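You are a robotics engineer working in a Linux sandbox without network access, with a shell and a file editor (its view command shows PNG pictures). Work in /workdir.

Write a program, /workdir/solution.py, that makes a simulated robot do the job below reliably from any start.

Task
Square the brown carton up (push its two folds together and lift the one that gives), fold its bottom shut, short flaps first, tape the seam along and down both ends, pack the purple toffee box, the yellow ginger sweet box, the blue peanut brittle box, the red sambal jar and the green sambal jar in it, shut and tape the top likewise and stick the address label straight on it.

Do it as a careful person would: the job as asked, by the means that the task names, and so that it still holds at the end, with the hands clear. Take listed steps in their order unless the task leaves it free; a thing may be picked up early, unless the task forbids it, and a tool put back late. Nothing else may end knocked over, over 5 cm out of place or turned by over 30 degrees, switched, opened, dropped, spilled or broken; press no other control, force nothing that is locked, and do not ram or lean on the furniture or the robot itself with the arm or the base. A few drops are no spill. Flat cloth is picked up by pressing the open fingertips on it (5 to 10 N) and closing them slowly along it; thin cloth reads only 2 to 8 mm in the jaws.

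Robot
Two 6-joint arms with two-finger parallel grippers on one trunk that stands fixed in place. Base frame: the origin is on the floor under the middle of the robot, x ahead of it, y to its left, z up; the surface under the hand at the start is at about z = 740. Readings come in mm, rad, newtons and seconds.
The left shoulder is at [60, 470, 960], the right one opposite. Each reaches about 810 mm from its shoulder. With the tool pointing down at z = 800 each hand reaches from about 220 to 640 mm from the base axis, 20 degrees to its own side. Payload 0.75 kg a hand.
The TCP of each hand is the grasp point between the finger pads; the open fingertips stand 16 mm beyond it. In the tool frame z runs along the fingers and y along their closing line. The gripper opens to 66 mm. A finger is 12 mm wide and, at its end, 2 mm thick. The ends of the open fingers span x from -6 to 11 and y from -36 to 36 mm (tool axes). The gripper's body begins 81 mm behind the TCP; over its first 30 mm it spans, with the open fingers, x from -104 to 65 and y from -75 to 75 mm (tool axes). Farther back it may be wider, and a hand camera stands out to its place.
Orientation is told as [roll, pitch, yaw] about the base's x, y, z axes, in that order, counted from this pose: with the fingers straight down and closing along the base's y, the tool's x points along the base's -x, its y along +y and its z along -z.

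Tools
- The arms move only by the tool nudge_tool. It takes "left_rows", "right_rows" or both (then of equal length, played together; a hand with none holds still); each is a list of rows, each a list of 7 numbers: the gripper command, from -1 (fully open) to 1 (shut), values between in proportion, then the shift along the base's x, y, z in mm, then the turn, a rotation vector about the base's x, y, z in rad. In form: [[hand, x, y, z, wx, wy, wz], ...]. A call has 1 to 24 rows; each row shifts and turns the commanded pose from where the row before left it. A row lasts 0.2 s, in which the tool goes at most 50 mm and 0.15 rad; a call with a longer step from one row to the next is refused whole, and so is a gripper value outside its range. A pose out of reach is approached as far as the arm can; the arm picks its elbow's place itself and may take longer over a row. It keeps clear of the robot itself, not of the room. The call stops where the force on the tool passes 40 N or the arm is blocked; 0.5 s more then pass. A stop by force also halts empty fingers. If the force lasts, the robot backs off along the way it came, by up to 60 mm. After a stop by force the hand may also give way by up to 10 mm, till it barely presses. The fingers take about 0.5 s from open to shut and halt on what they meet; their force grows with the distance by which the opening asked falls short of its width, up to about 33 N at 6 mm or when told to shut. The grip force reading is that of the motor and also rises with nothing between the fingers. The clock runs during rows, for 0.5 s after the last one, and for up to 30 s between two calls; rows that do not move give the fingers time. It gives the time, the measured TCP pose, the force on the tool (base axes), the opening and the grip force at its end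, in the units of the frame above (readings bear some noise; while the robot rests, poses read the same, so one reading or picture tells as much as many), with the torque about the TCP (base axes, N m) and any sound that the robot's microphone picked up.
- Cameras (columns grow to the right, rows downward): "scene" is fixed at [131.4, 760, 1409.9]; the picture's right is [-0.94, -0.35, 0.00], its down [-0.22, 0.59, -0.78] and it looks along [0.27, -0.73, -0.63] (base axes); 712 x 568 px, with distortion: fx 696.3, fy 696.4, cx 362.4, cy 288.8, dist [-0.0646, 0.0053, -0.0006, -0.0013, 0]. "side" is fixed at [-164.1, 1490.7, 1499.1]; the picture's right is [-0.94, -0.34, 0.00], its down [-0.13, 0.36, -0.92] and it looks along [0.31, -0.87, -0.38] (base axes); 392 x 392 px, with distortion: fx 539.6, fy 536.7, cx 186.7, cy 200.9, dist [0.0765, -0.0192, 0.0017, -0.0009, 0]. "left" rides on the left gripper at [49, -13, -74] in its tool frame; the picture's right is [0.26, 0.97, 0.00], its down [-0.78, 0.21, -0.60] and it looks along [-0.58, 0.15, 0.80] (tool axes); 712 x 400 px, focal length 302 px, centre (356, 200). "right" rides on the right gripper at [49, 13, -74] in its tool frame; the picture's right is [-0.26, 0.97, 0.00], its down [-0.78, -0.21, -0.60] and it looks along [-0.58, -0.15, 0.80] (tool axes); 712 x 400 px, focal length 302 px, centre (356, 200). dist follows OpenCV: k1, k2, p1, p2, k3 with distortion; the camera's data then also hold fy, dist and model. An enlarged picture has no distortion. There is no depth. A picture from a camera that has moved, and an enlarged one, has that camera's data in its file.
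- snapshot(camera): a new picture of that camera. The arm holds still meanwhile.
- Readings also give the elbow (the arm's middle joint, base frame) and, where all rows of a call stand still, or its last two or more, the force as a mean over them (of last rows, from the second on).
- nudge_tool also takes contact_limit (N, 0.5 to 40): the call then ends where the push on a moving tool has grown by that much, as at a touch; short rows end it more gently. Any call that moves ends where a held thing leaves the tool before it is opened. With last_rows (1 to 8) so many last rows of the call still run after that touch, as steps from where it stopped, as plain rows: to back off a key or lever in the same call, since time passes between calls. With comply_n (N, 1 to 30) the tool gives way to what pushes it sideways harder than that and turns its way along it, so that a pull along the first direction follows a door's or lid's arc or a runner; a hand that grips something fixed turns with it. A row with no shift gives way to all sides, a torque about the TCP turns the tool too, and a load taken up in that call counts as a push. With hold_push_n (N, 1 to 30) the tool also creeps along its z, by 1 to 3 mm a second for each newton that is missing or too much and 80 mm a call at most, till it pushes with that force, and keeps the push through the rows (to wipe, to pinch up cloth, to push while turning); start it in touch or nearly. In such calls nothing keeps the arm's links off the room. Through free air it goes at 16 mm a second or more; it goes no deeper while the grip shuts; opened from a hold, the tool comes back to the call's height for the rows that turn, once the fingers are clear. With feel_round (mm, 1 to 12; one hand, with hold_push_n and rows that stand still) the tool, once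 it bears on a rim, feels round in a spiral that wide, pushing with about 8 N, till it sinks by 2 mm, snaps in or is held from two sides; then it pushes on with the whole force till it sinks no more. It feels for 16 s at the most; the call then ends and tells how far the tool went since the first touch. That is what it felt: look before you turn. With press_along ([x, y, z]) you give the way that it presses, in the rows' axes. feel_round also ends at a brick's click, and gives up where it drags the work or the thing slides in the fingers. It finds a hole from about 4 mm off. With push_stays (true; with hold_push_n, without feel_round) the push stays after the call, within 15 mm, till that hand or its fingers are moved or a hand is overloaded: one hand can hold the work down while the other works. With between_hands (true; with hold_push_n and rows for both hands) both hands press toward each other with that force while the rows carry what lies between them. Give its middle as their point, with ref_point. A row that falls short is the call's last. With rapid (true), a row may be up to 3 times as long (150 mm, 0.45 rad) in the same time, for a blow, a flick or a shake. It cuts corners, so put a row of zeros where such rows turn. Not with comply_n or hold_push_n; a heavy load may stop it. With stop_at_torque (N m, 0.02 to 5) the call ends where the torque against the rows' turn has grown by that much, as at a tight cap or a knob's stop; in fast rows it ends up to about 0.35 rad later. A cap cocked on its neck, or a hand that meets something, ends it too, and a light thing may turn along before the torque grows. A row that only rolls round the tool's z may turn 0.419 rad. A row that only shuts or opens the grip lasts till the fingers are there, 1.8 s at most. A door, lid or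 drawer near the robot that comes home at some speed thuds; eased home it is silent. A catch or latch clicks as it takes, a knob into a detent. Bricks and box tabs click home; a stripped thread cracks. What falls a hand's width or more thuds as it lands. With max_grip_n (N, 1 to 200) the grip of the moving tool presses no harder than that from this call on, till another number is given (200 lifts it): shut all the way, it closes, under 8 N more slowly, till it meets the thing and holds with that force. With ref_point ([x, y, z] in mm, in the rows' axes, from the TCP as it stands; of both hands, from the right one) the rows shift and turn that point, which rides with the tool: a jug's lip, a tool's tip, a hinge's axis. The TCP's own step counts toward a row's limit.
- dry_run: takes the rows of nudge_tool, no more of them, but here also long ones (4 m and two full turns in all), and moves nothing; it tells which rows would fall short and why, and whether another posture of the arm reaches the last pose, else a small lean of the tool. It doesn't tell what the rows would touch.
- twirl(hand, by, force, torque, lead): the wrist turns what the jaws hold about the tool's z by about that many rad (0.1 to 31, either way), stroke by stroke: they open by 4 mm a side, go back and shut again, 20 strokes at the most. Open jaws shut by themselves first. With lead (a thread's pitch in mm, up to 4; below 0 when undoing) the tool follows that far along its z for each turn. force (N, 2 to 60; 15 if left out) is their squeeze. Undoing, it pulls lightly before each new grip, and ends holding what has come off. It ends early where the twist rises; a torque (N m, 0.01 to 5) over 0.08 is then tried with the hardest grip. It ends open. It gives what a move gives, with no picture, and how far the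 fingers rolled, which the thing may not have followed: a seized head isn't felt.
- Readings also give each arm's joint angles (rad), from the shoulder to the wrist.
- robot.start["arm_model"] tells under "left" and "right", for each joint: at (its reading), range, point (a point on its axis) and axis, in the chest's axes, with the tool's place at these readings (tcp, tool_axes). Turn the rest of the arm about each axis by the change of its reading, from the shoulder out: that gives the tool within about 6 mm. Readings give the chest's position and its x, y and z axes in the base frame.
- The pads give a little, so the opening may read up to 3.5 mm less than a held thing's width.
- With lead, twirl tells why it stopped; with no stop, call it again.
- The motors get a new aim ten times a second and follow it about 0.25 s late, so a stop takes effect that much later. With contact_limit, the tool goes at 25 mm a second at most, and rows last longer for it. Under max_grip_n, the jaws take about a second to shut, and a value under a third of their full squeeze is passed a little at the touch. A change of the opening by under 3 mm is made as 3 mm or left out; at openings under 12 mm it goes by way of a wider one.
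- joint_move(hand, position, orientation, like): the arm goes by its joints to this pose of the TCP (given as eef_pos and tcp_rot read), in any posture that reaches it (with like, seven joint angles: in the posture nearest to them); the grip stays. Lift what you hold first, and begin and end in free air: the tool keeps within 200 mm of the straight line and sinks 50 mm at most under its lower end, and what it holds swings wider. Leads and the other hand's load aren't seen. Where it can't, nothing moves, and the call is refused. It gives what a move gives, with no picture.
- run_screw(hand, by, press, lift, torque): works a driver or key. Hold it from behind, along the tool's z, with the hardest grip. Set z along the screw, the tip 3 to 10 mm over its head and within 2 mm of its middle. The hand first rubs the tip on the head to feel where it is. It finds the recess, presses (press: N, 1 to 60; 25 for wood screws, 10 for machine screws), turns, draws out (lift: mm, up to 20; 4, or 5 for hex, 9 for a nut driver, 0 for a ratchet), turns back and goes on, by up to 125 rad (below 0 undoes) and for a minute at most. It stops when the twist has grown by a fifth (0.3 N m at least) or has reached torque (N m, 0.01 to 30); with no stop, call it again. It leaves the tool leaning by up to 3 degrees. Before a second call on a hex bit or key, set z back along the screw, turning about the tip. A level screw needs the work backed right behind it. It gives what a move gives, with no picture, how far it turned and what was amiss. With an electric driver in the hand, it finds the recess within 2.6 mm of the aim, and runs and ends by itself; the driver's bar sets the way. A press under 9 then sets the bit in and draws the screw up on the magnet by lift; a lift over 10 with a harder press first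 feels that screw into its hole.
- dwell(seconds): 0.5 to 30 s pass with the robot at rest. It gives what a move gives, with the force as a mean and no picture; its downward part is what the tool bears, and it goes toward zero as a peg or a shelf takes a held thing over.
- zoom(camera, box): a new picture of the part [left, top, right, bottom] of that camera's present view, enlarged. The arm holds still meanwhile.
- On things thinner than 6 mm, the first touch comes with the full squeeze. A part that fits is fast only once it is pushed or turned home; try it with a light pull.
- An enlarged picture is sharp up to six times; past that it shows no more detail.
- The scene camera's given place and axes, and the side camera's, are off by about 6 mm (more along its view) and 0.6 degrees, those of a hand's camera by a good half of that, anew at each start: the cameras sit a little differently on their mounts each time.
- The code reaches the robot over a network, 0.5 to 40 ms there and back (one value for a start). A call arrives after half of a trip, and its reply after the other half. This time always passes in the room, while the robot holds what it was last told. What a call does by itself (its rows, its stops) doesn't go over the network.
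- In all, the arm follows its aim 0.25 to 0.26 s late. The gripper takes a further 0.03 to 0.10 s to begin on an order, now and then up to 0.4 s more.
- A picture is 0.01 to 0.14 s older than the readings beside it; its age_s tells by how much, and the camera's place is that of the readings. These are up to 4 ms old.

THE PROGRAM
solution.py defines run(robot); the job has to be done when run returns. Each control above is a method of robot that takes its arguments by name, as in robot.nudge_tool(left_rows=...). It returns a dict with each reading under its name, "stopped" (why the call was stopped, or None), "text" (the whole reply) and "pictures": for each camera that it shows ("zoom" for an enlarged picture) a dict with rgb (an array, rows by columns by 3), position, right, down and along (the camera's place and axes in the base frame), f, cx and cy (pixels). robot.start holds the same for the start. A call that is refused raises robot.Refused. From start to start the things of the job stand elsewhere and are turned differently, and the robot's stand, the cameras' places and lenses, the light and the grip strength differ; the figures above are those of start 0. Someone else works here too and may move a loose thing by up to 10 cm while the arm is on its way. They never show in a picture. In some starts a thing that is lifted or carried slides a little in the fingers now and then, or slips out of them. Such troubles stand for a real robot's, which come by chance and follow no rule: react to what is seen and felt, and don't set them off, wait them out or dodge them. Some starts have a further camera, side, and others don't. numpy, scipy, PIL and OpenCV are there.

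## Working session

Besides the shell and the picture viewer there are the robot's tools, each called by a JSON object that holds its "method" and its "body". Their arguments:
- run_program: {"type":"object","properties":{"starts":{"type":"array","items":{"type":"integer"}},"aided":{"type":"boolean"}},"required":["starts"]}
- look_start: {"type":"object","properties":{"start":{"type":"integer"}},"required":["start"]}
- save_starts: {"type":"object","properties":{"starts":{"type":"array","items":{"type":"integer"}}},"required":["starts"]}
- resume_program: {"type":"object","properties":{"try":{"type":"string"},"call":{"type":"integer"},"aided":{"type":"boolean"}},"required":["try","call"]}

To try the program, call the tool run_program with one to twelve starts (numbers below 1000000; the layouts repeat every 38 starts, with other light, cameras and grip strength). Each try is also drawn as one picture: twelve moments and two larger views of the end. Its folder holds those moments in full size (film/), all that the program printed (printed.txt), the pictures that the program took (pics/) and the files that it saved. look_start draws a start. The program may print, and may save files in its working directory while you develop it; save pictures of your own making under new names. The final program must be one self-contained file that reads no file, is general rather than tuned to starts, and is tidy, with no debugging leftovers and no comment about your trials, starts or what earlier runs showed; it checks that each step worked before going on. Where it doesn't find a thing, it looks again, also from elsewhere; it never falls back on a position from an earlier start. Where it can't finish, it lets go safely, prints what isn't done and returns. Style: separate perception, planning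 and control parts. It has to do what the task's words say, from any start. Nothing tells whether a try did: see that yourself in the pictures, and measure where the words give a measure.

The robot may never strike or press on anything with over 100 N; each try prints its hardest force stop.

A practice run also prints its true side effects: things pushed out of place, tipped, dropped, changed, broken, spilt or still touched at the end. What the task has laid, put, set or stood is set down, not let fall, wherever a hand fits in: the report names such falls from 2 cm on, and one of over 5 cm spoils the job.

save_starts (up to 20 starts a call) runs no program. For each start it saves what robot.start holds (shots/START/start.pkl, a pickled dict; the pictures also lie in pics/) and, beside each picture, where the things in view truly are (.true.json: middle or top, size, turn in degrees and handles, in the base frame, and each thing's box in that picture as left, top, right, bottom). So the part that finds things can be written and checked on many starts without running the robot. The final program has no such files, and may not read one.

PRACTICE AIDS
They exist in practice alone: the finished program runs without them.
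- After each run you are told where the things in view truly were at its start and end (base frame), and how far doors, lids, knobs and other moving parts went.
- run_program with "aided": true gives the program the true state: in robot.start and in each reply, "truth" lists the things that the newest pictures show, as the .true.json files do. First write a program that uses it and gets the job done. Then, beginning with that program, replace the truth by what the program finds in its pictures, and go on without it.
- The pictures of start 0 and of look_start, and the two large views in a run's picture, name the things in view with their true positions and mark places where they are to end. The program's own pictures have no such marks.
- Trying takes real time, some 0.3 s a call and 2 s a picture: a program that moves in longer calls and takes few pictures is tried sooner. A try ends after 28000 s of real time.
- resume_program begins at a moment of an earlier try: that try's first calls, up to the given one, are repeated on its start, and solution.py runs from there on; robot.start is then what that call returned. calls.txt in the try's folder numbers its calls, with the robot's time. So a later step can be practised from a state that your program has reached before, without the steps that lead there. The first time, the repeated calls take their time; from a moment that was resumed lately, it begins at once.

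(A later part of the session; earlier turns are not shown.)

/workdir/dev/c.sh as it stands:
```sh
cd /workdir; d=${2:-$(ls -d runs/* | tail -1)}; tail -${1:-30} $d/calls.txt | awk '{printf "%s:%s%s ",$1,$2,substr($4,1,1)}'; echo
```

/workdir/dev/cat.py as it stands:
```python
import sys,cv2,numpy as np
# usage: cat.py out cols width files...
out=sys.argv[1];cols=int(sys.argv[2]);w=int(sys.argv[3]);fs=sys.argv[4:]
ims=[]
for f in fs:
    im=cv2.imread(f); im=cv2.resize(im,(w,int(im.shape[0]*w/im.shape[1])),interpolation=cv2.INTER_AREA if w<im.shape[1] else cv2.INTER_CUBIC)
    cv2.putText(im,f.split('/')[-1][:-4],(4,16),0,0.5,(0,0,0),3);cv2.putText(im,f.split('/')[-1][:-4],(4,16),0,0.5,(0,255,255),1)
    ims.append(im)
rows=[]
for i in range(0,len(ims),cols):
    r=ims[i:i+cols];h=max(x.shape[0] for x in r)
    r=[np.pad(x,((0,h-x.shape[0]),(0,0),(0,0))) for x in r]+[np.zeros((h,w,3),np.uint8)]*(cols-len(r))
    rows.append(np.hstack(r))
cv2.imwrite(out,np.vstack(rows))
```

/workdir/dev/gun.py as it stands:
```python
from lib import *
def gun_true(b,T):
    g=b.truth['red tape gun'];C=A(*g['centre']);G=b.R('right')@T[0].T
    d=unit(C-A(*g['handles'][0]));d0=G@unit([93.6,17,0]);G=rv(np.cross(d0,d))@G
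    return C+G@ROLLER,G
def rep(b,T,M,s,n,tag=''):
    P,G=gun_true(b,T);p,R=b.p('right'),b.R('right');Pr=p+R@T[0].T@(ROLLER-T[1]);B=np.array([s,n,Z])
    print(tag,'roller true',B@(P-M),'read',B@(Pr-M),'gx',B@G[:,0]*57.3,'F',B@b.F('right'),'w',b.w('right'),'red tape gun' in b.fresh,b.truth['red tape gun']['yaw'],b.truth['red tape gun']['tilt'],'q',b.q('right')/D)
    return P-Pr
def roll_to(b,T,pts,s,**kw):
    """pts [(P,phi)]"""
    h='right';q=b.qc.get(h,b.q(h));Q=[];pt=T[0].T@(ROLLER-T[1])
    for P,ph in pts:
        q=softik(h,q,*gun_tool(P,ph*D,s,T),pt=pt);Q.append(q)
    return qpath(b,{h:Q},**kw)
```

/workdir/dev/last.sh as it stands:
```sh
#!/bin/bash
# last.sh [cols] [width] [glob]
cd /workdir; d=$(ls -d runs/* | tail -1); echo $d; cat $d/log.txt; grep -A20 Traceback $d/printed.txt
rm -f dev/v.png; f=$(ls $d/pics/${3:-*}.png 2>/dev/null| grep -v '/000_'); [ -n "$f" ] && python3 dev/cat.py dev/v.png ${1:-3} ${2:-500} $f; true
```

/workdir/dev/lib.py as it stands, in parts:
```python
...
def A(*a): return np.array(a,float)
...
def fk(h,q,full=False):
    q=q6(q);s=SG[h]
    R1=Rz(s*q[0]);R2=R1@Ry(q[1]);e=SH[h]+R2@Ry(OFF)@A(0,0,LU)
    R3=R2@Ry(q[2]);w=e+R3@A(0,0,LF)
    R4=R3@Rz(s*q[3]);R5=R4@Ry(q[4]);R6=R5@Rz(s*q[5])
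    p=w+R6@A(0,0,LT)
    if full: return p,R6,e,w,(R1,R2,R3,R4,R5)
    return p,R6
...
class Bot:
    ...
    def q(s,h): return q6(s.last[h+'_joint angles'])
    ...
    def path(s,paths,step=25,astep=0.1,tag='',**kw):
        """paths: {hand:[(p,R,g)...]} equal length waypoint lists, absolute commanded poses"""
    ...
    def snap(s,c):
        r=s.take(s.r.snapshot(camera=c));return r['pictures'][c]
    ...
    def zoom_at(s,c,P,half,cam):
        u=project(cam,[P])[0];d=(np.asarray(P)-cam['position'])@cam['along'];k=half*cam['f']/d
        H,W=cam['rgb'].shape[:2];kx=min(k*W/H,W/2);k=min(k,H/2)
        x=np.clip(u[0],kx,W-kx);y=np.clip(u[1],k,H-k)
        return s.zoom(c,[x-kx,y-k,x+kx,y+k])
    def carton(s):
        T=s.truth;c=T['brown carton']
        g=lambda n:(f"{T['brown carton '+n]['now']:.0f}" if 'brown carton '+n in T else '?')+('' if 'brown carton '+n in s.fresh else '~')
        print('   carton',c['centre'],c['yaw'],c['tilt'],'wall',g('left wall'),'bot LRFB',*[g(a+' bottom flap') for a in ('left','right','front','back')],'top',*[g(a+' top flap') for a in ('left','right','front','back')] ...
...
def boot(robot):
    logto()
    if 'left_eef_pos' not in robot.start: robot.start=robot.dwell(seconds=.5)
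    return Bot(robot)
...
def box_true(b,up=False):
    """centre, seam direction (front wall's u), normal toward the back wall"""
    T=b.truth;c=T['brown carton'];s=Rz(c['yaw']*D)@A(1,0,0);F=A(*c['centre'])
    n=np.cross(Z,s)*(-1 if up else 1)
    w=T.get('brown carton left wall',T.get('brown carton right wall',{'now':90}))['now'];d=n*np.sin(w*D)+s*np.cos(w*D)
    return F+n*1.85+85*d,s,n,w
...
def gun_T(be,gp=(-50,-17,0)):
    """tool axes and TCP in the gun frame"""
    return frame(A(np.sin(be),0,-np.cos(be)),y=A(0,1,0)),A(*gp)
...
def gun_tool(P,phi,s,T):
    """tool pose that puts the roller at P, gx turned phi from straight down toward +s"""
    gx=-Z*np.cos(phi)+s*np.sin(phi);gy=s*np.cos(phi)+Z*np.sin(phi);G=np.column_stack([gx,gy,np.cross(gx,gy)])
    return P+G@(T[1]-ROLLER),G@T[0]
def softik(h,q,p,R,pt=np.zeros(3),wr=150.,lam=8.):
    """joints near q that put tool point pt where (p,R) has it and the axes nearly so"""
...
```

```bash
cd /workdir; bash dev/last.sh 4 380 '*zoom' | cut -c1-250; bash dev/c.sh 20
```

```text
runs/047_start3
(160, -10, -8) roller true [157.5  57.4 -17.9] read [160.2  -0.1 -10.4] gx [ -3.8  16.6 -54.7] F [ 0.2 -0.5 -3.7] w 21.8 True 57.0 107 q [ 23.8   8.2 110.7 114.2  23.7  64.9]
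   carton [302.0, -93.0, 876.0] -46.0 90 wall 88 bot LRFB 90 92 85 90 top 1 ?~ -0~ ?~
(150, -10, -8) roller true [147.3  -3.2 -20.4] read [150.9 -58.5 -12.3] gx [ -4.7  15.8 -54.9] F [ 0.8  2.7 -3.5] w 21.8 True 60.0 107 q [ 21.5  -1.2 123.2 116.9  26.6  61.1]
   carton [302.0, -93.0, 876.0] -46.0 90 wall 88 bot LRFB 90 92 85 90 top 1 ?~ -0~ ?~
[  5.1 -54.2  18.3]
(130, -10, -8) roller true [138.1  -2.3 -12.1] read [138.2 -58.9  -3.8] gx [ -3.8  16.  -54.9] F [ 0.8  2.1 -4.4] w 21.8 True 58.0 107 q [ 24.   -3.1 123.4 117.5  23.5  62. ]
   carton [302.0, -93.0, 876.0] -46.0 90 wall 88 bot LRFB 90 92 85 90 top 1 ?~ -0~ ?~
(120, -10, -8) roller true [138.1  -0.9 -10.9] read [137.3 -57.3  -2.5] gx [ -2.6  16.3 -54.9] F [ 2.9  3.9 -4.8] w 21.8 True 55.0 107 q [ 25.1  -3.7 123.9 121.1  21.9  58.6]
   carton [302.0, -93.0, 876.0] -46.0 90 wall 88 bot LRFB 90 92 85 90 top 1 ?~ -0~ ?~
(120, 20, -8) roller true [136.6  -3.4  13.4] read [133.8 -60.7  21.2] gx [ -3.   16.1 -54.9] F [ 1.7 -0.3 -6. ] w 21.8 True 54.0 107 q [ 25.5  -6.3 121.4 107.7  19.2  73.3]
   carton [302.0, -93.0, 876.0] -46.0 90 wall 88 bot LRFB 90 92 85 90 top 1 ?~ -0~ ?~
(120, 50, -8) roller true [136.6  -2.3  43.3] read [132.3 -59.9  51. ] gx [ -3.   16.1 -54.9] F [ 1.7 -0.4 -5.3] w 21.8 True 54.0 107 q [ 25.5  -8.3 117.5  90.7  18.5  91.3]
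   carton [302.0, -93.0, 876.0] -46.0 90 wall 88 bot LRFB 90 92 85 90 top 1 ?~ -0~ ?~
(100, 60, -8) roller true [127.1   5.4  64. ] read [120.3 -55.2  69.2] gx [ -1.3  17.8 -54.5] F [ 3.  -0.3 -2.2] w 21.8 True 49.0 108 q [ 28.7 -10.2 116.2  84.3  15.1  98.5]
   carton [302.0, -93.0, 876.0] -46.0 90 wall 88 bot LRFB 90 92 85 90 top 1 ?~ -0~ ?~
(60, 56, 8) roller true [68.   5.9 70.2] read [ 65.7 -53.4  67.6] gx [ 12.   18.6 -52.8] F [ 0.1  0.5 -2.1] w 21.8 True 12.0 109 q [ 51.2 -12.2 117.7  91.9  -9.3  82.3]
   carton [303.0, -93.0, 876.0] -46.0 90 wall 88 bot LRFB 90 92 89 90 top 1 ?~ -0~ ?~
187:366.0s 188:366.0s 189:368.6n 190:368.6s 191:371.3n 192:371.3z 193:372.5n 194:372.5z 195:373.5n 196:373.5z 197:374.3n 198:374.3z 199:375.6n 200:375.6z 201:377.5n 202:377.5z 203:378.6n 204:378.6z 205:380.6n 206:380.6z 
```

View /workdir/dev/v.png

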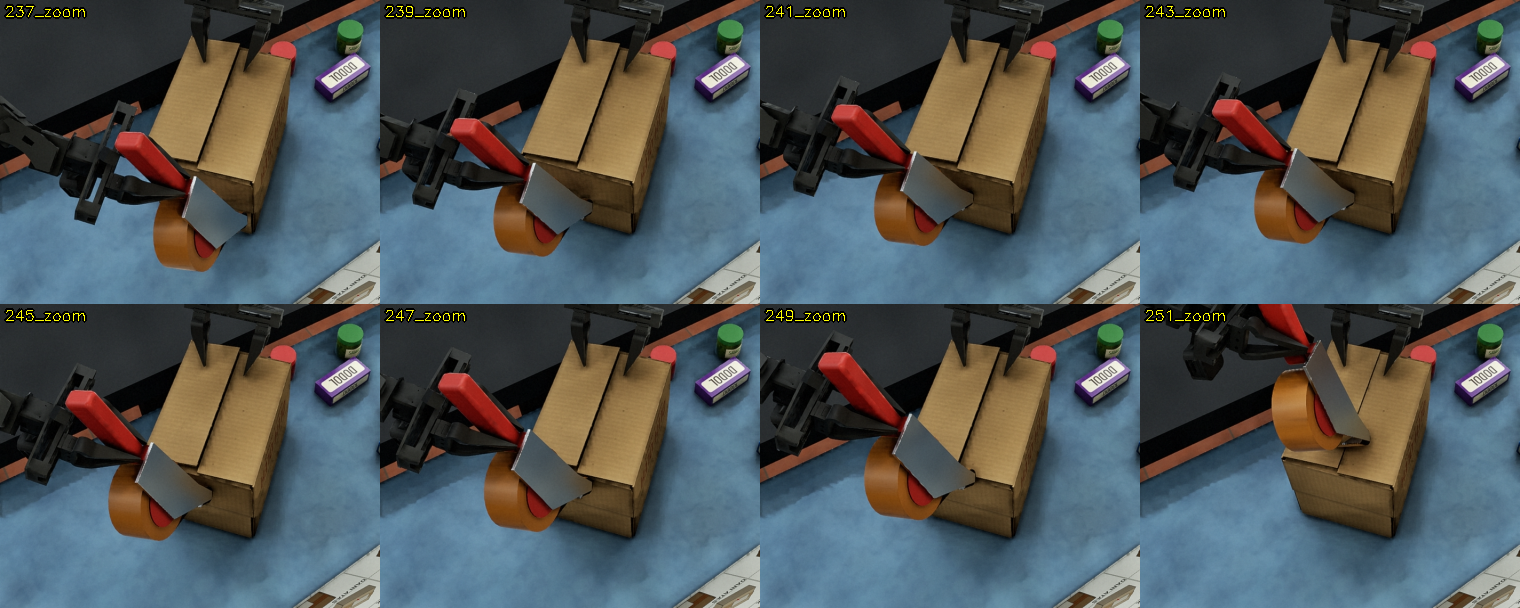

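```bash
cd /workdir; cat > solution.py <<'E'
import sys;sys.path.insert(0,'/workdir/dev')
from gun import *
def run(robot):
    b=boot(robot);cam=b.snap('scene');h='right';b.g[h]=1;b.quiet=True
    M,s,n,w=box_true(b);T=gun_T(32*D,(-44,-17,-5));b.qc={};B=np.array([s,n,Z])
    off=np.zeros(3)
    def go(pts,tag=''):
        r=roll_to(b,T,[(M+s*a+Z*z+off,ph) for a,z,ph in pts],s)
        if r['stopped']: print('STOP',r['stopped'])
        b.zoom_at('scene',M+s*90+Z*80,220,cam);rep(b,T,M,s,n,str(pts[-1]));b.carton()
        return gun_true(b,T)[0]-(M+s*pts[-1][0]+Z*pts[-1][1])
    off-=go([(160,-10,-12)]);off-=go([(150,-10,-12)]);print(B@off)
    go([(140,-10,-12),(120,-10,-12)])
    go([(100,-10,-12)])
    go([(100,z,-12) for z in (0,10,20)])
    go([(100,z,-12) for z in (30,40,50)])
    go([(100,50,-12),(90,50,-12),(80,45,-12)])
    go([(60,40,-8),(40,40,-4)])
E
```

```text
(no output)
```

{"method": "resume_program", "body": {"try": "046_start3", "call": 189, "aided": true}}

```text
start 3: the program ran to its end; ended at 378 s after 17 calls; force stops 0; side effects: paket back bottom is still touched; paket front bottom is still touched; paket gun is still touched; picture: runs/048_start3/film.png
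truly, at the start (base frame, mm): brown carton middle [414.0, -7.0, 742.0], turned -85.0 degrees; purple toffee box middle [335.0, 192.0, 756.0], turned -92.0 degrees; brown carton inside top [370.0, -11.0, 828.0], turned -85.0 degrees; yellow ginger sweet box middle [447.0, 317.0, 755.0], turned -151.0 degrees; blue peanut brittle box middle [524.0, 213.0, 757.0], turned 12.0 degrees; red sambal jar middle [260.0, 163.0, 770.0], turned -19.0 degrees; green sambal jar middle [258.0, 315.0, 770.0], turned 127.0 degrees; address label middle [623.0, -304.0, 815.0], turned -113.0 degrees; brown carton front bottom flap middle [321.0, -16.0, 742.0], turned to 0.0 degrees (shut 90.0, open 0.0); brown carton left bottom flap middle [321.0, 20.0, 749.0], turned to 0.0 degrees (shut 90.0, open 0.0); brown carton back bottom flap middle [337.0, -185.0, 752.0], turned to 0.0 degrees (shut 90.0, open 0.0); brown carton left wall middle [411.0, 28.0, 749.0], turned to 2.0 degrees (shut 90.0, open 0.0); brown carton back wall middle [430.0, -176.0, 752.0], turned to 178.0 degrees (shut 90.0, open 0.0); brown carton right bottom flap middle [344.0, -219.0, 745.0], turned to -0.0 degrees (shut 90.0, open 0.0); brown carton right wall middle [433.0, -211.0, 745.0], turned to 2.0 degrees (shut 90.0, open 0.0); brown carton front top flap middle [507.0, 2.0, 742.0], turned to 0.0 degrees (shut 90.0, open 0.0)
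truly, at the end (base frame, mm): brown carton middle [302.0, -93.0, 876.0], turned -46.0 degrees; purple toffee box middle [324.0, 254.0, 756.0], turned -82.0 degrees; brown carton inside top [364.0, -33.0, 921.0], turned -46.0 degrees; yellow ginger sweet box middle [447.0, 317.0, 755.0], turned -151.0 degrees; blue peanut brittle box middle [529.0, 245.0, 757.0], turned 3.0 degrees; red sambal jar middle [236.0, 169.0, 770.0], turned -17.0 degrees; green sambal jar middle [258.0, 315.0, 770.0], turned 127.0 degrees; address label middle [623.0, -304.0, 815.0], turned -113.0 degrees; brown carton left bottom flap middle [311.0, 20.0, 923.0], turned to 90.2 degrees (shut 90.0, open 0.0); red tape gun middle [462.0, -125.0, 1073.0], turned -41.0 degrees; brown carton front bottom flap middle [333.0, -63.0, 931.0], turned to 85.0 degrees (shut 90.0, open 0.0); brown carton left wall middle [282.0, 52.0, 876.0], turned to 87.7 degrees (shut 90.0, open 0.0); brown carton back bottom flap middle [400.0, -7.0, 927.0], turned to 90.3 degrees (shut 90.0, open 0.0); brown carton back wall middle [431.0, 23.0, 876.0], turned to 92.3 degrees (shut 90.0, open 0.0); brown carton right bottom flap middle [423.0, -91.0, 922.0], turned to 92.2 degrees (shut 90.0, open 0.0); brown carton left top flap middle [283.0, 51.0, 787.0], turned to 1.2 degrees (shut 90.0, open 0.0)
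truly, parts that move: brown carton front bottom flap turns from 90 (shut) to 0 (open) degrees: 0 at the start, 0 to 85 on the way, 85 at the end; brown carton left bottom flap turns from 90 (shut) to 0 (open) degrees: 0 at the start, 0 to 90.2 on the way, 90.2 at the end; brown carton back bottom flap turns from 90 (shut) to 0 (open) degrees: 0 at the start, 0 to 90.3 on the way, 90.3 at the end; brown carton left wall turns from 90 (shut) to 0 (open) degrees: 2 at the start, 2 to 87.7 on the way, 87.7 at the end; brown carton back wall turns from 90 (shut) to 0 (open) degrees: 178 at the start, 92.3 to 178 on the way, 92.3 at the end; brown carton right bottom flap turns from 90 (shut) to 0 (open) degrees: -0 at the start, -0 to 92.2 on the way, 92.2 at the end; brown carton right wall turns from 90 (shut) to 0 (open) degrees: 2 at the start, 2 to 87.7 on the way, 87.7 at the end; brown carton front top flap turns from 90 (shut) to 0 (open) degrees: 0 at the start, -0.1 to 0 on the way, -0.1 at the end
```

```bash
cd /workdir; bash dev/last.sh 4 380 '*zoom' | cut -c1-250; bash dev/c.sh 20
```

```text
runs/048_start3
(160, -10, -12) roller true [160.8   4.3 -30.3] read [157.1  -4.5 -16.3] gx [ -7.3   2.1 -56.8] F [-0.9 -2.6 -4.8] w 21.8 True 118.0 92 q [ 21.3   9.3 101.5  61.2  29.  119.1]
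   carton [302.0, -93.0, 876.0] -46.0 90 wall 88 bot LRFB 90 92 85 90 top 1 ?~ -0~ ?~
(150, -10, -12) roller true [153.3  -0.3 -23.4] read [149.  -10.8  -9.9] gx [ -8.2   1.3 -56.7] F [-0.   0.3 -4.9] w 21.8 True 127.0 91 q [ 22.    8.4 101.   56.3  29.8 125.3]
   carton [302.0, -93.0, 876.0] -46.0 90 wall 88 bot LRFB 90 92 85 90 top 1 ?~ -0~ ?~
[-4.1 -4.  33.7]
(120, -10, -12) roller true [137.6   6.6  -4.7] read [131.3  -5.9   9.1] gx [ -6.1   2.7 -56.9] F [ 3.1  3.2 -3.9] w 21.8 True 116.0 92 q [ 25.8   5.7 100.8  49.3  27.4 133.6]
   carton [302.0, -93.0, 876.0] -46.0 90 wall 88 bot LRFB 90 92 85 90 top 1 ?~ -0~ ?~
(100, -10, -12) roller true [137.7   5.7  -6.8] read [121.8  -5.1   8.5] gx [ -2.2   2.5 -57.2] F [ 4.9  4.3 -4.5] w 22.4 True 87.0 93 q [ 28.1   4.6 102.1  46.1  24.6 137. ]
   carton [302.0, -93.0, 876.0] -46.0 90 wall 88 bot LRFB 90 92 85 90 top 1 ?~ -0~ ?~
(100, 20, -12) roller true [137.9   5.9  13.9] read [119.2 -10.3  29.7] gx [ -1.8   2.9 -57.2] F [ 3.8 -0.1 -6.3] w 22.4 True 84.0 93 q [ 28.2   3.6  98.6  38.3  28.7 145.9]
   carton [302.0, -93.0, 876.0] -46.0 90 wall 88 bot LRFB 90 92 85 90 top 1 ?~ -0~ ?~
(100, 50, -12) roller true [136.9   6.3  43.2] read [118.6  -9.2  59.1] gx [ -2.2   2.5 -57.2] F [ 4.  -0.3 -5.8] w 22.4 True 84.0 93 q [ 28.3   3.   93.7  32.7  33.3 152.4]
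   carton [302.0, -93.0, 876.0] -46.0 90 wall 88 bot LRFB 90 92 85 90 top 1 ?~ -0~ ?~
(80, 45, -12) roller true [138.3  11.5  46. ] read [105.3  -4.   63.6] gx [  2.9   3.4 -57.1] F [ 6.2  2.7 -2.4] w 23.8 True 7.0 93 q [ 30.9   2.1  94.2  29.5  31.2 156. ]
   carton [302.0, -93.0, 876.0] -46.0 90 wall 88 bot LRFB 90 92 85 90 top 1 ?~ -0~ ?~
(40, 40, -4) roller true [137.1   9.7  47.6] read [90.5 -9.7 49.1] gx [ 21.3   3.1 -53.1] F [ 3.9  0.6 -5.4] w 24.8 True -41.0 87 q [ 43.3   1.2  95.1   1.3  28.3 171.6]
   carton [302.0, -93.0, 876.0] -46.0 90 wall 88 bot LRFB 90 92 85 90 top 1 ?~ -0~ ?~
187:366.0s 188:366.0s 189:368.6n 190:368.6s 191:369.6n 192:369.6z 193:370.6n 194:370.6z 195:371.7n 196:371.7z 197:372.4n 198:372.5z 199:373.6n 200:373.6z 201:374.8n 202:374.8z 203:375.9n 204:375.9z 205:378.0n 206:378.0z 
```

View /workdir/dev/v.png

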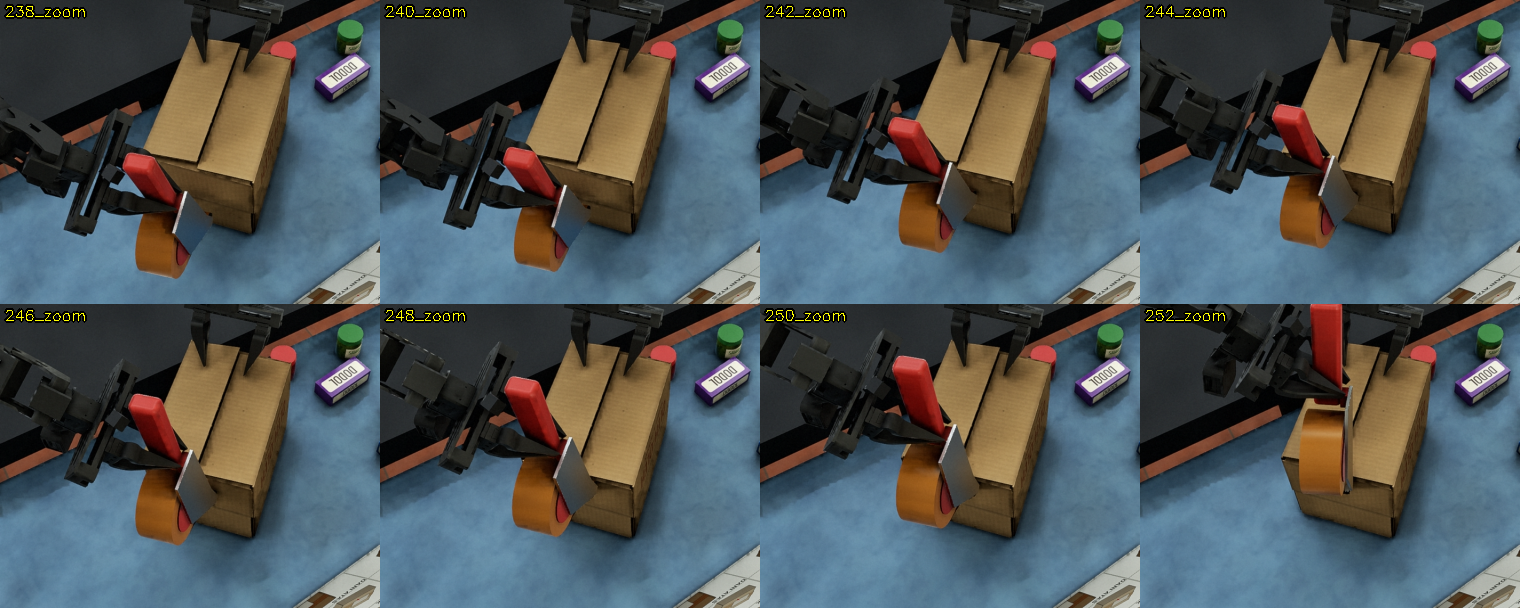

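```bash
cd /workdir; cat > solution.py <<'E'
import sys;sys.path.insert(0,'/workdir/dev')
from gun import *
def run(robot):
    b=boot(robot);cam=b.snap('scene');h='right';b.g[h]=1;b.quiet=True
    M,s,n,w=box_true(b);T=gun_T(32*D,(-44,-17,-5));b.qc={};B=np.array([s,n,Z])
    off=B.T@A(-4,-8,33)
    b.qc[h]=softik(h,b.q(h),*gun_tool(M+s*100+Z*50+off,-12*D,s,T));b.cmd[h]=fk(h,b.qc[h])
    def go(pts,tag=''):
        r=roll_to(b,T,[(M+s*a+Z*z+off,ph) for a,z,ph in pts],s)
        if r['stopped']: print('STOP',r['stopped'])
        b.zoom_at('scene',M+s*90+Z*80,220,cam);rep(b,T,M,s,n,str(pts[-1]));b.carton()
        return gun_true(b,T)[0]-(M+s*pts[-1][0]+Z*pts[-1][1])
    go([(100,60,-12),(100,70,-12)])
    go([(95,70,-12),(90,60,-12)])
    go([(70,40,-12),(50,35,-12)])
    go([(30,35,-12),(10,35,-12)])
    go([(10,80,-12),(10,120,-12)])
E
```

```text
(no output)
```

{"method": "resume_program", "body": {"try": "048_start3", "call": 201, "aided": true}}

```text
start 3: the program ran to its end; ended at 380 s after 11 calls; force stops 0; side effects: paket back bottom is still touched; paket gun is still touched; picture: runs/049_start3/film.png
truly, at the start (base frame, mm): brown carton middle [414.0, -7.0, 742.0], turned -85.0 degrees; purple toffee box middle [335.0, 192.0, 756.0], turned -92.0 degrees; brown carton inside top [370.0, -11.0, 828.0], turned -85.0 degrees; yellow ginger sweet box middle [447.0, 317.0, 755.0], turned -151.0 degrees; blue peanut brittle box middle [524.0, 213.0, 757.0], turned 12.0 degrees; red sambal jar middle [260.0, 163.0, 770.0], turned -19.0 degrees; green sambal jar middle [258.0, 315.0, 770.0], turned 127.0 degrees; address label middle [623.0, -304.0, 815.0], turned -113.0 degrees; brown carton front bottom flap middle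 [321.0, -16.0, 742.0], turned to 0.0 degrees (shut 90.0, open 0.0); brown carton left bottom flap middle [321.0, 20.0, 749.0], turned to 0.0 degrees (shut 90.0, open 0.0); brown carton back bottom flap middle [337.0, -185.0, 752.0], turned to 0.0 degrees (shut 90.0, open 0.0); brown carton left wall middle [411.0, 28.0, 749.0], turned to 2.0 degrees (shut 90.0, open 0.0); brown carton back wall middle [430.0, -176.0, 752.0], turned to 178.0 degrees (shut 90.0, open 0.0); brown carton right bottom flap middle [344.0, -219.0, 745.0], turned to -0.0 degrees (shut 90.0, open 0.0); brown carton right wall middle [433.0, -211.0, 745.0], turned to 2.0 degrees (shut 90.0, open 0.0); brown carton front top flap middle [507.0, 2.0, 742.0], turned to 0.0 degrees (shut 90.0, open 0.0)
truly, at the end (base frame, mm): brown carton middle [303.0, -93.0, 876.0], turned -46.0 degrees; purple toffee box middle [324.0, 254.0, 756.0], turned -82.0 degrees; brown carton inside top [365.0, -33.0, 921.0], turned -46.0 degrees; yellow ginger sweet box middle [447.0, 317.0, 755.0], turned -151.0 degrees; blue peanut brittle box middle [529.0, 245.0, 757.0], turned 3.0 degrees; red sambal jar middle [236.0, 169.0, 770.0], turned -17.0 degrees; green sambal jar middle [258.0, 315.0, 770.0], turned 127.0 degrees; address label middle [623.0, -304.0, 815.0], turned -113.0 degrees; brown carton left bottom flap middle [311.0, 20.0, 923.0], turned to 90.2 degrees (shut 90.0, open 0.0); red tape gun middle [431.0, -98.0, 1148.0], turned -40.0 degrees; brown carton front bottom flap middle [334.0, -63.0, 927.0], turned to 90.3 degrees (shut 90.0, open 0.0); brown carton left wall middle [282.0, 52.0, 876.0], turned to 87.7 degrees (shut 90.0, open 0.0); brown carton back bottom flap middle [401.0,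 -7.0, 927.0], turned to 90.3 degrees (shut 90.0, open 0.0); brown carton back wall middle [432.0, 23.0, 876.0], turned to 92.3 degrees (shut 90.0, open 0.0); brown carton right bottom flap middle [423.0, -90.0, 922.0], turned to 92.2 degrees (shut 90.0, open 0.0); brown carton front top flap middle [302.0, -93.0, 783.0], turned to -0.4 degrees (shut 90.0, open 0.0)
truly, parts that move: brown carton front bottom flap turns from 90 (shut) to 0 (open) degrees: 0 at the start, 0 to 90.3 on the way, 90.3 at the end; brown carton left bottom flap turns from 90 (shut) to 0 (open) degrees: 0 at the start, 0 to 90.2 on the way, 90.2 at the end; brown carton back bottom flap turns from 90 (shut) to 0 (open) degrees: 0 at the start, 0 to 90.3 on the way, 90.3 at the end; brown carton left wall turns from 90 (shut) to 0 (open) degrees: 2 at the start, 2 to 87.7 on the way, 87.7 at the end; brown carton back wall turns from 90 (shut) to 0 (open) degrees: 178 at the start, 92.3 to 178 on the way, 92.3 at the end; brown carton right bottom flap turns from 90 (shut) to 0 (open) degrees: -0 at the start, -0 to 92.2 on the way, 92.2 at the end; brown carton right wall turns from 90 (shut) to 0 (open) degrees: 2 at the start, 2 to 87.7 on the way, 87.7 at the end; brown carton front top flap turns from 90 (shut) to 0 (open) degrees: 0 at the start, -0.4 to 0 on the way, -0.4 at the end
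```

```bash
cd /workdir; bash dev/last.sh 3 480 '*zoom' | cut -c1-250; bash dev/c.sh 20
```

```text
runs/049_start3
(100, 70, -12) roller true [126.3  10.4  66.2] read [108.4  -7.   82.4] gx [ -3.1   3.2 -57.1] F [ 2.3 -0.5 -6.3] w 22.4 True 93.0 93 q [ 29.1   2.7  89.9  30.3  36.7 156.4]
   carton [302.0, -93.0, 876.0] -46.0 90 wall 88 bot LRFB 90 92 85 90 top 1 ?~ -0~ ?~
(90, 60, -12) roller true [97.7  7.4 71.6] read [89.8 -1.7 84.7] gx [ -6.5   1.4 -56.9] F [ 0.3  1.8 -1.6] w 21.8 True 123.0 91 q [ 31.4   2.2  90.7  29.9  34.7 157.8]
   carton [303.0, -93.0, 876.0] -46.0 90 wall 88 bot LRFB 90 92 86 90 top 1 ?~ -0~ ?~
(50, 35, -12) roller true [50.6  8.3 65.7] read [46.5  3.9 77. ] gx [ -8.2   2.3 -56.7] F [1.4 2.9 4.2] w 21.8 True 120.0 92 q [ 37.7   0.1  96.2  25.7  26.8 164.5]
   carton [303.0, -93.0, 876.0] -46.0 90 wall 88 bot LRFB 90 92 90 90 top 1 ?~ -0~ ?~
(10, 35, -12) roller true [24.7  7.  65.7] read [20.2  3.7 75. ] gx [ -4.7   2.  -57.1] F [0.7 1.4 4.7] w 21.8 True 113.0 92 q [ 43.6  -0.4  96.6  14.9  24.6 173.3]
   carton [303.0, -93.0, 876.0] -46.0 90 wall 88 bot LRFB 90 92 90 90 top 1~ ?~ -0 ?~
(10, 120, -12) roller true [ 43.3  -0.8 129.9] read [ 36.9  -6.2 137.7] gx [  1.3   0.5 -57.3] F [-0.4 -3.  -5.4] w 21.8 True -40.0 90 q [ 44.    0.5  81.1   9.1  41.2 172.9]
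   carton [303.0, -93.0, 876.0] -46.0 90 wall 88 bot LRFB 90 92 90 90 top 1~ ?~ -0 ?~
193:370.6n 194:370.6z 195:371.7n 196:371.7z 197:372.4n 198:372.5z 199:373.6n 200:373.6z 201:374.8n 202:374.8s 203:375.7n 204:375.7z 205:376.6n 206:376.6z 207:377.6n 208:377.6z 209:378.9n 210:379.0z 211:380.3n 212:380.4z 
```

View /workdir/dev/v.png

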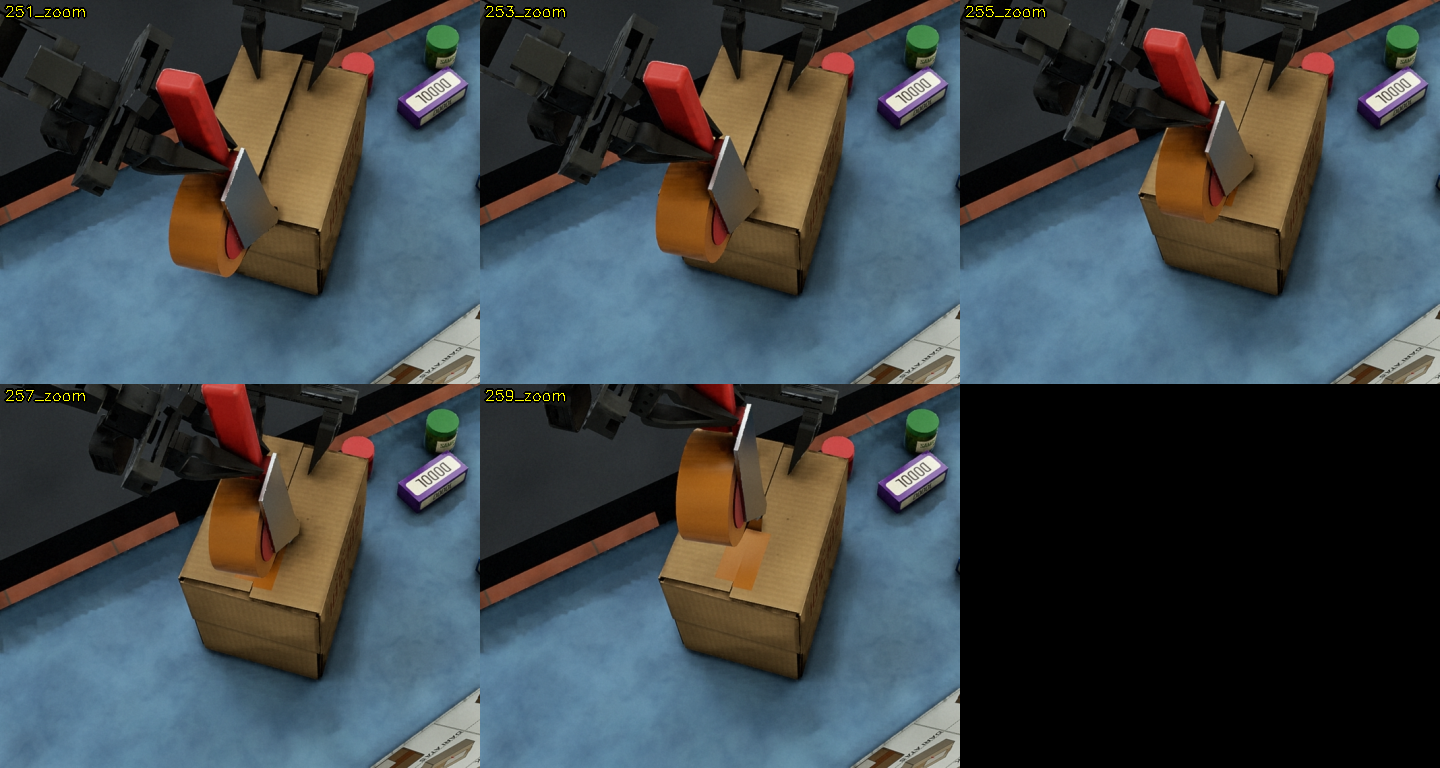

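View /workdir/runs/049_start3/pics/259_zoom.png

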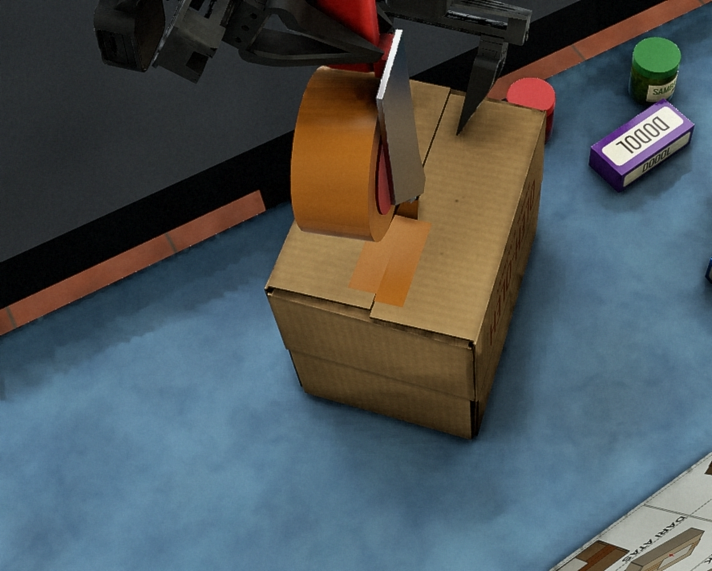

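```bash
cd /workdir; cat >> dev/gun.py <<'E'
class G:
    def __init__(g,robot,be=32,off=(-4,-8,33)):
        g.b=b=boot(robot);g.cam=b.snap('scene');b.g['right']=1;b.quiet=True
        g.M,g.s,g.n,w=box_true(b);g.T=gun_T(be*D,(-44,-17,-5));b.qc={};g.B=np.array([g.s,g.n,Z]);g.off=g.B.T@A(*off)
    def go(g,pts,pic=True,half=200,at=90):
        b=g.b;r=roll_to(b,g.T,[(g.M+g.s*a+Z*z+g.off,ph) for a,z,ph in pts],g.s)
        if r['stopped']: print('STOP',r['stopped'])
        ex=[l for l in r['text'].split('\n') if 'sound' in l or 'hear' in l]
        if ex: print(ex)
        if pic: b.zoom_at('scene',g.M+g.s*at+Z*60,half,g.cam);rep(b,g.T,g.M,g.s,g.n,str(pts[-1]))
E
cat > solution.py <<'E'
import sys;sys.path.insert(0,'/workdir/dev')
from gun import *
def run(robot):
    g=G(robot);go=g.go
    go([(15,35,-12),(15,35,-25),(15,35,-35)])
    go([(15,35,-45),(15,35,-55)])
    go([(15,80,-55),(15,130,-40),(15,150,-12)])
    go([(100,150,-12),(170,120,-12),(170,50,-25),(170,0,-35),(150,-10,-35)])
    go([(130,-10,-35),(110,-10,-35),(95,-10,-35)])
    go([(95,z,-35) for z in (0,10,20,30)])
    go([(140,40,-35),(170,100,-20),(100,170,-12)])
E
```

```text
(no output)
```

{"method": "resume_program", "body": {"try": "049_start3", "call": 209, "aided": true}}

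```text
start 3: the program ran to its end; ended at 397 s after 15 calls; force stops 0; side effects: paket back bottom is still touched; paket gun is still touched; picture: runs/050_start3/film.png
truly, at the start (base frame, mm): brown carton middle [414.0, -7.0, 742.0], turned -85.0 degrees; purple toffee box middle [335.0, 192.0, 756.0], turned -92.0 degrees; brown carton inside top [370.0, -11.0, 828.0], turned -85.0 degrees; yellow ginger sweet box middle [447.0, 317.0, 755.0], turned -151.0 degrees; blue peanut brittle box middle [524.0, 213.0, 757.0], turned 12.0 degrees; red sambal jar middle [260.0, 163.0, 770.0], turned -19.0 degrees; green sambal jar middle [258.0, 315.0, 770.0], turned 127.0 degrees; address label middle [623.0, -304.0, 815.0], turned -113.0 degrees; brown carton front bottom flap middle [321.0, -16.0, 742.0], turned to 0.0 degrees (shut 90.0, open 0.0); brown carton left bottom flap middle [321.0, 20.0, 749.0], turned to 0.0 degrees (shut 90.0, open 0.0); brown carton back bottom flap middle [337.0, -185.0, 752.0], turned to 0.0 degrees (shut 90.0, open 0.0); brown carton left wall middle [411.0, 28.0, 749.0], turned to 2.0 degrees (shut 90.0, open 0.0); brown carton back wall middle [430.0, -176.0, 752.0], turned to 178.0 degrees (shut 90.0, open 0.0); brown carton right bottom flap middle [344.0, -219.0, 745.0], turned to -0.0 degrees (shut 90.0, open 0.0); brown carton right wall middle [433.0, -211.0, 745.0], turned to 2.0 degrees (shut 90.0, open 0.0); brown carton front top flap middle [507.0, 2.0, 742.0], turned to 0.0 degrees (shut 90.0, open 0.0)
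truly, at the end (base frame, mm): brown carton middle [303.0, -93.0, 876.0], turned -46.0 degrees; purple toffee box middle [324.0, 254.0, 756.0], turned -82.0 degrees; brown carton inside top [365.0, -33.0, 921.0], turned -46.0 degrees; yellow ginger sweet box middle [447.0, 317.0, 755.0], turned -151.0 degrees; blue peanut brittle box middle [529.0, 245.0, 757.0], turned 3.0 degrees; red sambal jar middle [236.0, 169.0, 770.0], turned -17.0 degrees; green sambal jar middle [258.0, 315.0, 770.0], turned 127.0 degrees; address label middle [623.0, -304.0, 815.0], turned -113.0 degrees; brown carton left bottom flap middle [311.0, 20.0, 923.0], turned to 90.5 degrees (shut 90.0, open 0.0); red tape gun middle [491.0, -158.0, 1166.0], turned 87.0 degrees; brown carton front bottom flap middle [334.0, -63.0, 927.0], turned to 90.3 degrees (shut 90.0, open 0.0); brown carton left wall middle [282.0, 53.0, 876.0], turned to 87.7 degrees (shut 90.0, open 0.0); brown carton back bottom flap middle [401.0, -7.0, 927.0], turned to 90.3 degrees (shut 90.0, open 0.0); brown carton back wall middle [432.0, 23.0, 876.0], turned to 92.3 degrees (shut 90.0, open 0.0); brown carton right bottom flap middle [423.0, -90.0, 922.0], turned to 92.2 degrees (shut 90.0, open 0.0); brown carton front top flap middle [302.0, -93.0, 783.0], turned to -0.4 degrees (shut 90.0, open 0.0)
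truly, parts that move: brown carton front bottom flap turns from 90 (shut) to 0 (open) degrees: 0 at the start, 0 to 90.3 on the way, 90.3 at the end; brown carton left bottom flap turns from 90 (shut) to 0 (open) degrees: 0 at the start, 0 to 90.5 on the way, 90.5 at the end; brown carton back bottom flap turns from 90 (shut) to 0 (open) degrees: 0 at the start, 0 to 90.3 on the way, 90.3 at the end; brown carton left wall turns from 90 (shut) to 0 (open) degrees: 2 at the start, 2 to 87.7 on the way, 87.7 at the end; brown carton back wall turns from 90 (shut) to 0 (open) degrees: 178 at the start, 92.3 to 178 on the way, 92.3 at the end; brown carton right bottom flap turns from 90 (shut) to 0 (open) degrees: -0 at the start, -0 to 92.2 on the way, 92.2 at the end; brown carton right wall turns from 90 (shut) to 0 (open) degrees: 2 at the start, 2 to 87.7 on the way, 87.7 at the end; brown carton front top flap turns from 90 (shut) to 0 (open) degrees: 0 at the start, -0.4 to 0 on the way, -0.4 at the end
```

```bash
cd /workdir; bash dev/last.sh 4 400 '*zoom' | cut -c1-250; bash dev/c.sh 16
```

```text
runs/050_start3
['heard: rip, rip']
(15, 35, -35) roller true [ -9.  -11.7  65.1] read [ 5.1 -9.2 71.8] gx [-34.3  -0.4 -45.9] F [0.7 0.2 2.2] w 23.1 True 136.0 90 q [ 28.    3.4 104.   69.5  34.1 136.9]
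(15, 35, -55) roller true [ -2.1 -17.3 101.3] read [ 15.9   4.6 106.1] gx [-48.5  -2.3 -30.5] F [ 2.9 -0.6 19. ] w 23.4 True 136.0 89 q [ 17.8  11.4 105.5  94.9  49.3 124.1]
(15, 150, -12) roller true [ 41.7   2.  136.8] read [ 36.1 -15.4 145. ] gx [  0.1   1.6 -57.3] F [-0.4 -0.3 -5.9] w 21.8 True 27.0 91 q [ 43.1   2.3  76.2  10.7  47.3 172. ]
['heard: snap']
(150, -10, -35) roller true [141.8 -11.3 -15.3] read [144.8 -17.6   5.6] gx [-29.    0.5 -49.4] F [ 0.4  1.3 -3.9] w 21.8 True 134.0 91 q [  9.7  18.1  95.2  73.   49.5 121.3]
(95, -10, -35) roller true [135.5  -9.4 -44.9] read [110.6 -17.3  -3.1] gx [-18.7   1.8 -54.1] F [ 6.1  3.9 -4. ] w 24.4 True 132.0 92 q [ 14.6  14.  102.3  75.9  42.3 119.4]
(95, 30, -35) roller true [135.5 -12.6 -13. ] read [108.6 -19.7  30. ] gx [-18.7   1.  -54.2] F [ 4.2  0.9 -6.9] w 24.1 True 134.0 91 q [ 14.7  11.4  99.1  69.3  44.1 128.7]
(100, 170, -12) roller true [115.2  11.7 152.7] read [ 92.9 -14.1 173.5] gx [ -3.6   4.1 -57. ] F [ 0.1 -0.1 -5.7] w 22.4 True 87.0 94 q [ 29.8   5.5  68.4  23.5  55.4 167.5]
209:378.9n 210:378.9s 211:381.9n 212:381.9z 213:383.4n 214:383.4z 215:387.6n 216:387.6z 217:391.2n 218:391.2z 219:392.3n 220:392.3z 221:393.7n 222:393.7z 223:396.6n 224:396.6z 
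```

View /workdir/dev/v.png

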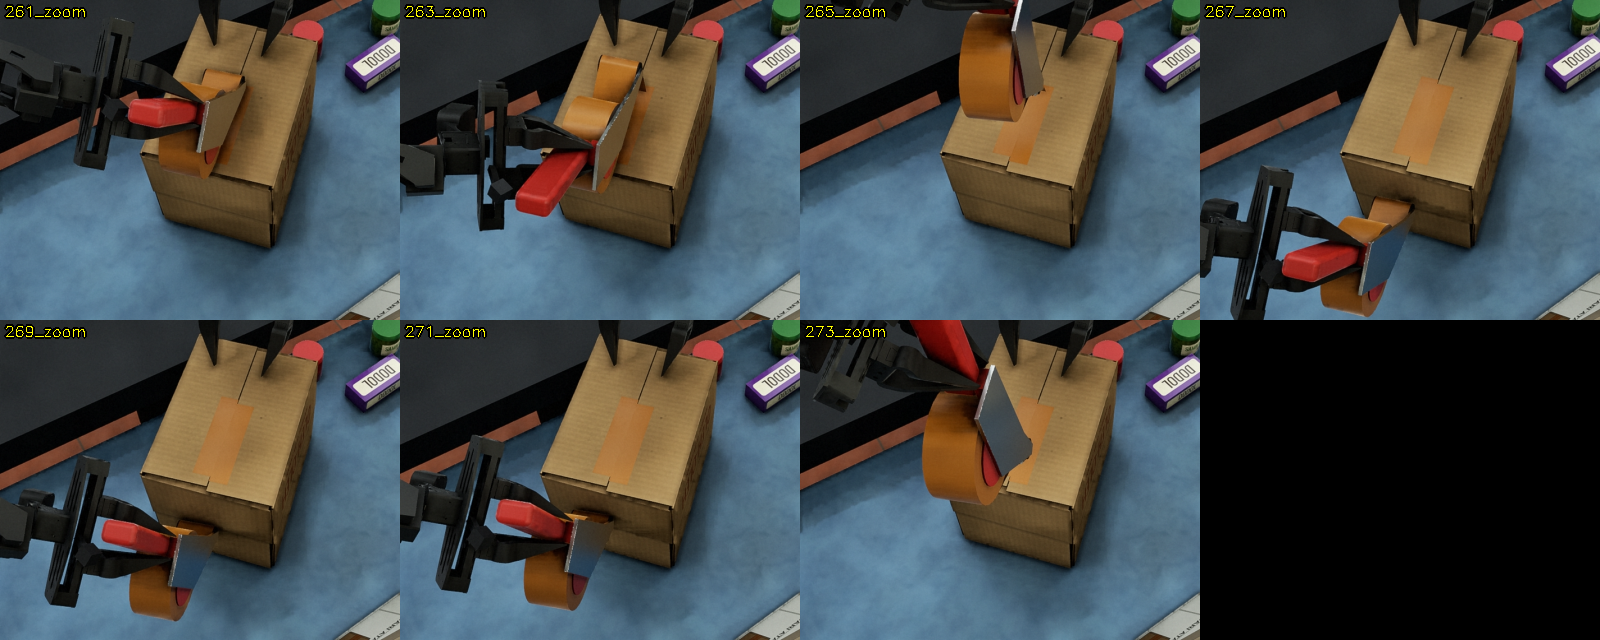

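```bash
cd /workdir; cat > solution.py <<'E'
import sys;sys.path.insert(0,'/workdir/dev')
from gun import *
def run(robot):
    g=G(robot);go=g.go
    go([(160,0,-30),(160,10,-20),(140,15,-20)])
    go([(120,20,-20),(105,25,-20)])
    go([(105,35,-20),(105,45,-20)])
    go([(105,55,-20),(105,65,-20)])
    go([(105,75,-20)])
    go([(95,65,-15),(85,45,-10)])
    go([(70,40,-5),(50,40,0)])
    go([(50,80,0),(50,110,0)])
E
```

```text
(no output)
```

{"method": "resume_program", "body": {"try": "050_start3", "call": 217, "aided": true}}

```text
start 3: the program ran to its end; ended at 401 s after 17 calls; force stops 0; side effects: paket back bottom is still touched; paket gun is still touched; picture: runs/051_start3/film.png
truly, at the start (base frame, mm): brown carton middle [414.0, -7.0, 742.0], turned -85.0 degrees; purple toffee box middle [335.0, 192.0, 756.0], turned -92.0 degrees; brown carton inside top [370.0, -11.0, 828.0], turned -85.0 degrees; yellow ginger sweet box middle [447.0, 317.0, 755.0], turned -151.0 degrees; blue peanut brittle box middle [524.0, 213.0, 757.0], turned 12.0 degrees; red sambal jar middle [260.0, 163.0, 770.0], turned -19.0 degrees; green sambal jar middle [258.0, 315.0, 770.0], turned 127.0 degrees; address label middle [623.0, -304.0, 815.0], turned -113.0 degrees; brown carton front bottom flap middle [321.0, -16.0, 742.0], turned to 0.0 degrees (shut 90.0, open 0.0); brown carton left bottom flap middle [321.0, 20.0, 749.0], turned to 0.0 degrees (shut 90.0, open 0.0); brown carton back bottom flap middle [337.0, -185.0, 752.0], turned to 0.0 degrees (shut 90.0, open 0.0); brown carton left wall middle [411.0, 28.0, 749.0], turned to 2.0 degrees (shut 90.0, open 0.0); brown carton back wall middle [430.0, -176.0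, 752.0], turned to 178.0 degrees (shut 90.0, open 0.0); brown carton right bottom flap middle [344.0, -219.0, 745.0], turned to -0.0 degrees (shut 90.0, open 0.0); brown carton right wall middle [433.0, -211.0, 745.0], turned to 2.0 degrees (shut 90.0, open 0.0); brown carton front top flap middle [507.0, 2.0, 742.0], turned to 0.0 degrees (shut 90.0, open 0.0)
truly, at the end (base frame, mm): brown carton middle [303.0, -93.0, 876.0], turned -46.0 degrees; purple toffee box middle [324.0, 254.0, 756.0], turned -82.0 degrees; brown carton inside top [365.0, -33.0, 921.0], turned -46.0 degrees; yellow ginger sweet box middle [447.0, 317.0, 755.0], turned -151.0 degrees; blue peanut brittle box middle [529.0, 245.0, 757.0], turned 3.0 degrees; red sambal jar middle [236.0, 169.0, 770.0], turned -17.0 degrees; green sambal jar middle [258.0, 315.0, 770.0], turned 127.0 degrees; address label middle [623.0, -304.0, 815.0], turned -113.0 degrees; brown carton left bottom flap middle [311.0, 20.0, 923.0], turned to 90.5 degrees (shut 90.0, open 0.0); red tape gun middle [441.0, -104.0, 1163.0], turned -23.0 degrees; brown carton front bottom flap middle [334.0, -63.0, 927.0], turned to 90.3 degrees (shut 90.0, open 0.0); brown carton left wall middle [282.0, 52.0, 876.0], turned to 87.7 degrees (shut 90.0, open 0.0); brown carton back bottom flap middle [401.0, -7.0, 927.0], turned to 90.3 degrees (shut 90.0, open 0.0); brown carton back wall middle [432.0, 23.0, 876.0], turned to 92.3 degrees (shut 90.0, open 0.0); brown carton right bottom flap middle [423.0, -90.0, 922.0], turned to 92.2 degrees (shut 90.0, open 0.0); brown carton front top flap middle [302.0, -93.0, 783.0], turned to -0.4 degrees (shut 90.0, open 0.0)
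truly, parts that move: brown carton front bottom flap turns from 90 (shut) to 0 (open) degrees: 0 at the start, 0 to 90.3 on the way, 90.3 at the end; brown carton left bottom flap turns from 90 (shut) to 0 (open) degrees: 0 at the start, 0 to 90.5 on the way, 90.5 at the end; brown carton back bottom flap turns from 90 (shut) to 0 (open) degrees: 0 at the start, 0 to 90.3 on the way, 90.3 at the end; brown carton left wall turns from 90 (shut) to 0 (open) degrees: 2 at the start, 2 to 87.7 on the way, 87.7 at the end; brown carton back wall turns from 90 (shut) to 0 (open) degrees: 178 at the start, 92.3 to 178 on the way, 92.3 at the end; brown carton right bottom flap turns from 90 (shut) to 0 (open) degrees: -0 at the start, -0 to 92.2 on the way, 92.2 at the end; brown carton right wall turns from 90 (shut) to 0 (open) degrees: 2 at the start, 2 to 87.7 on the way, 87.7 at the end; brown carton front top flap turns from 90 (shut) to 0 (open) degrees: 0 at the start, -0.4 to 0 on the way, -0.4 at the end
```

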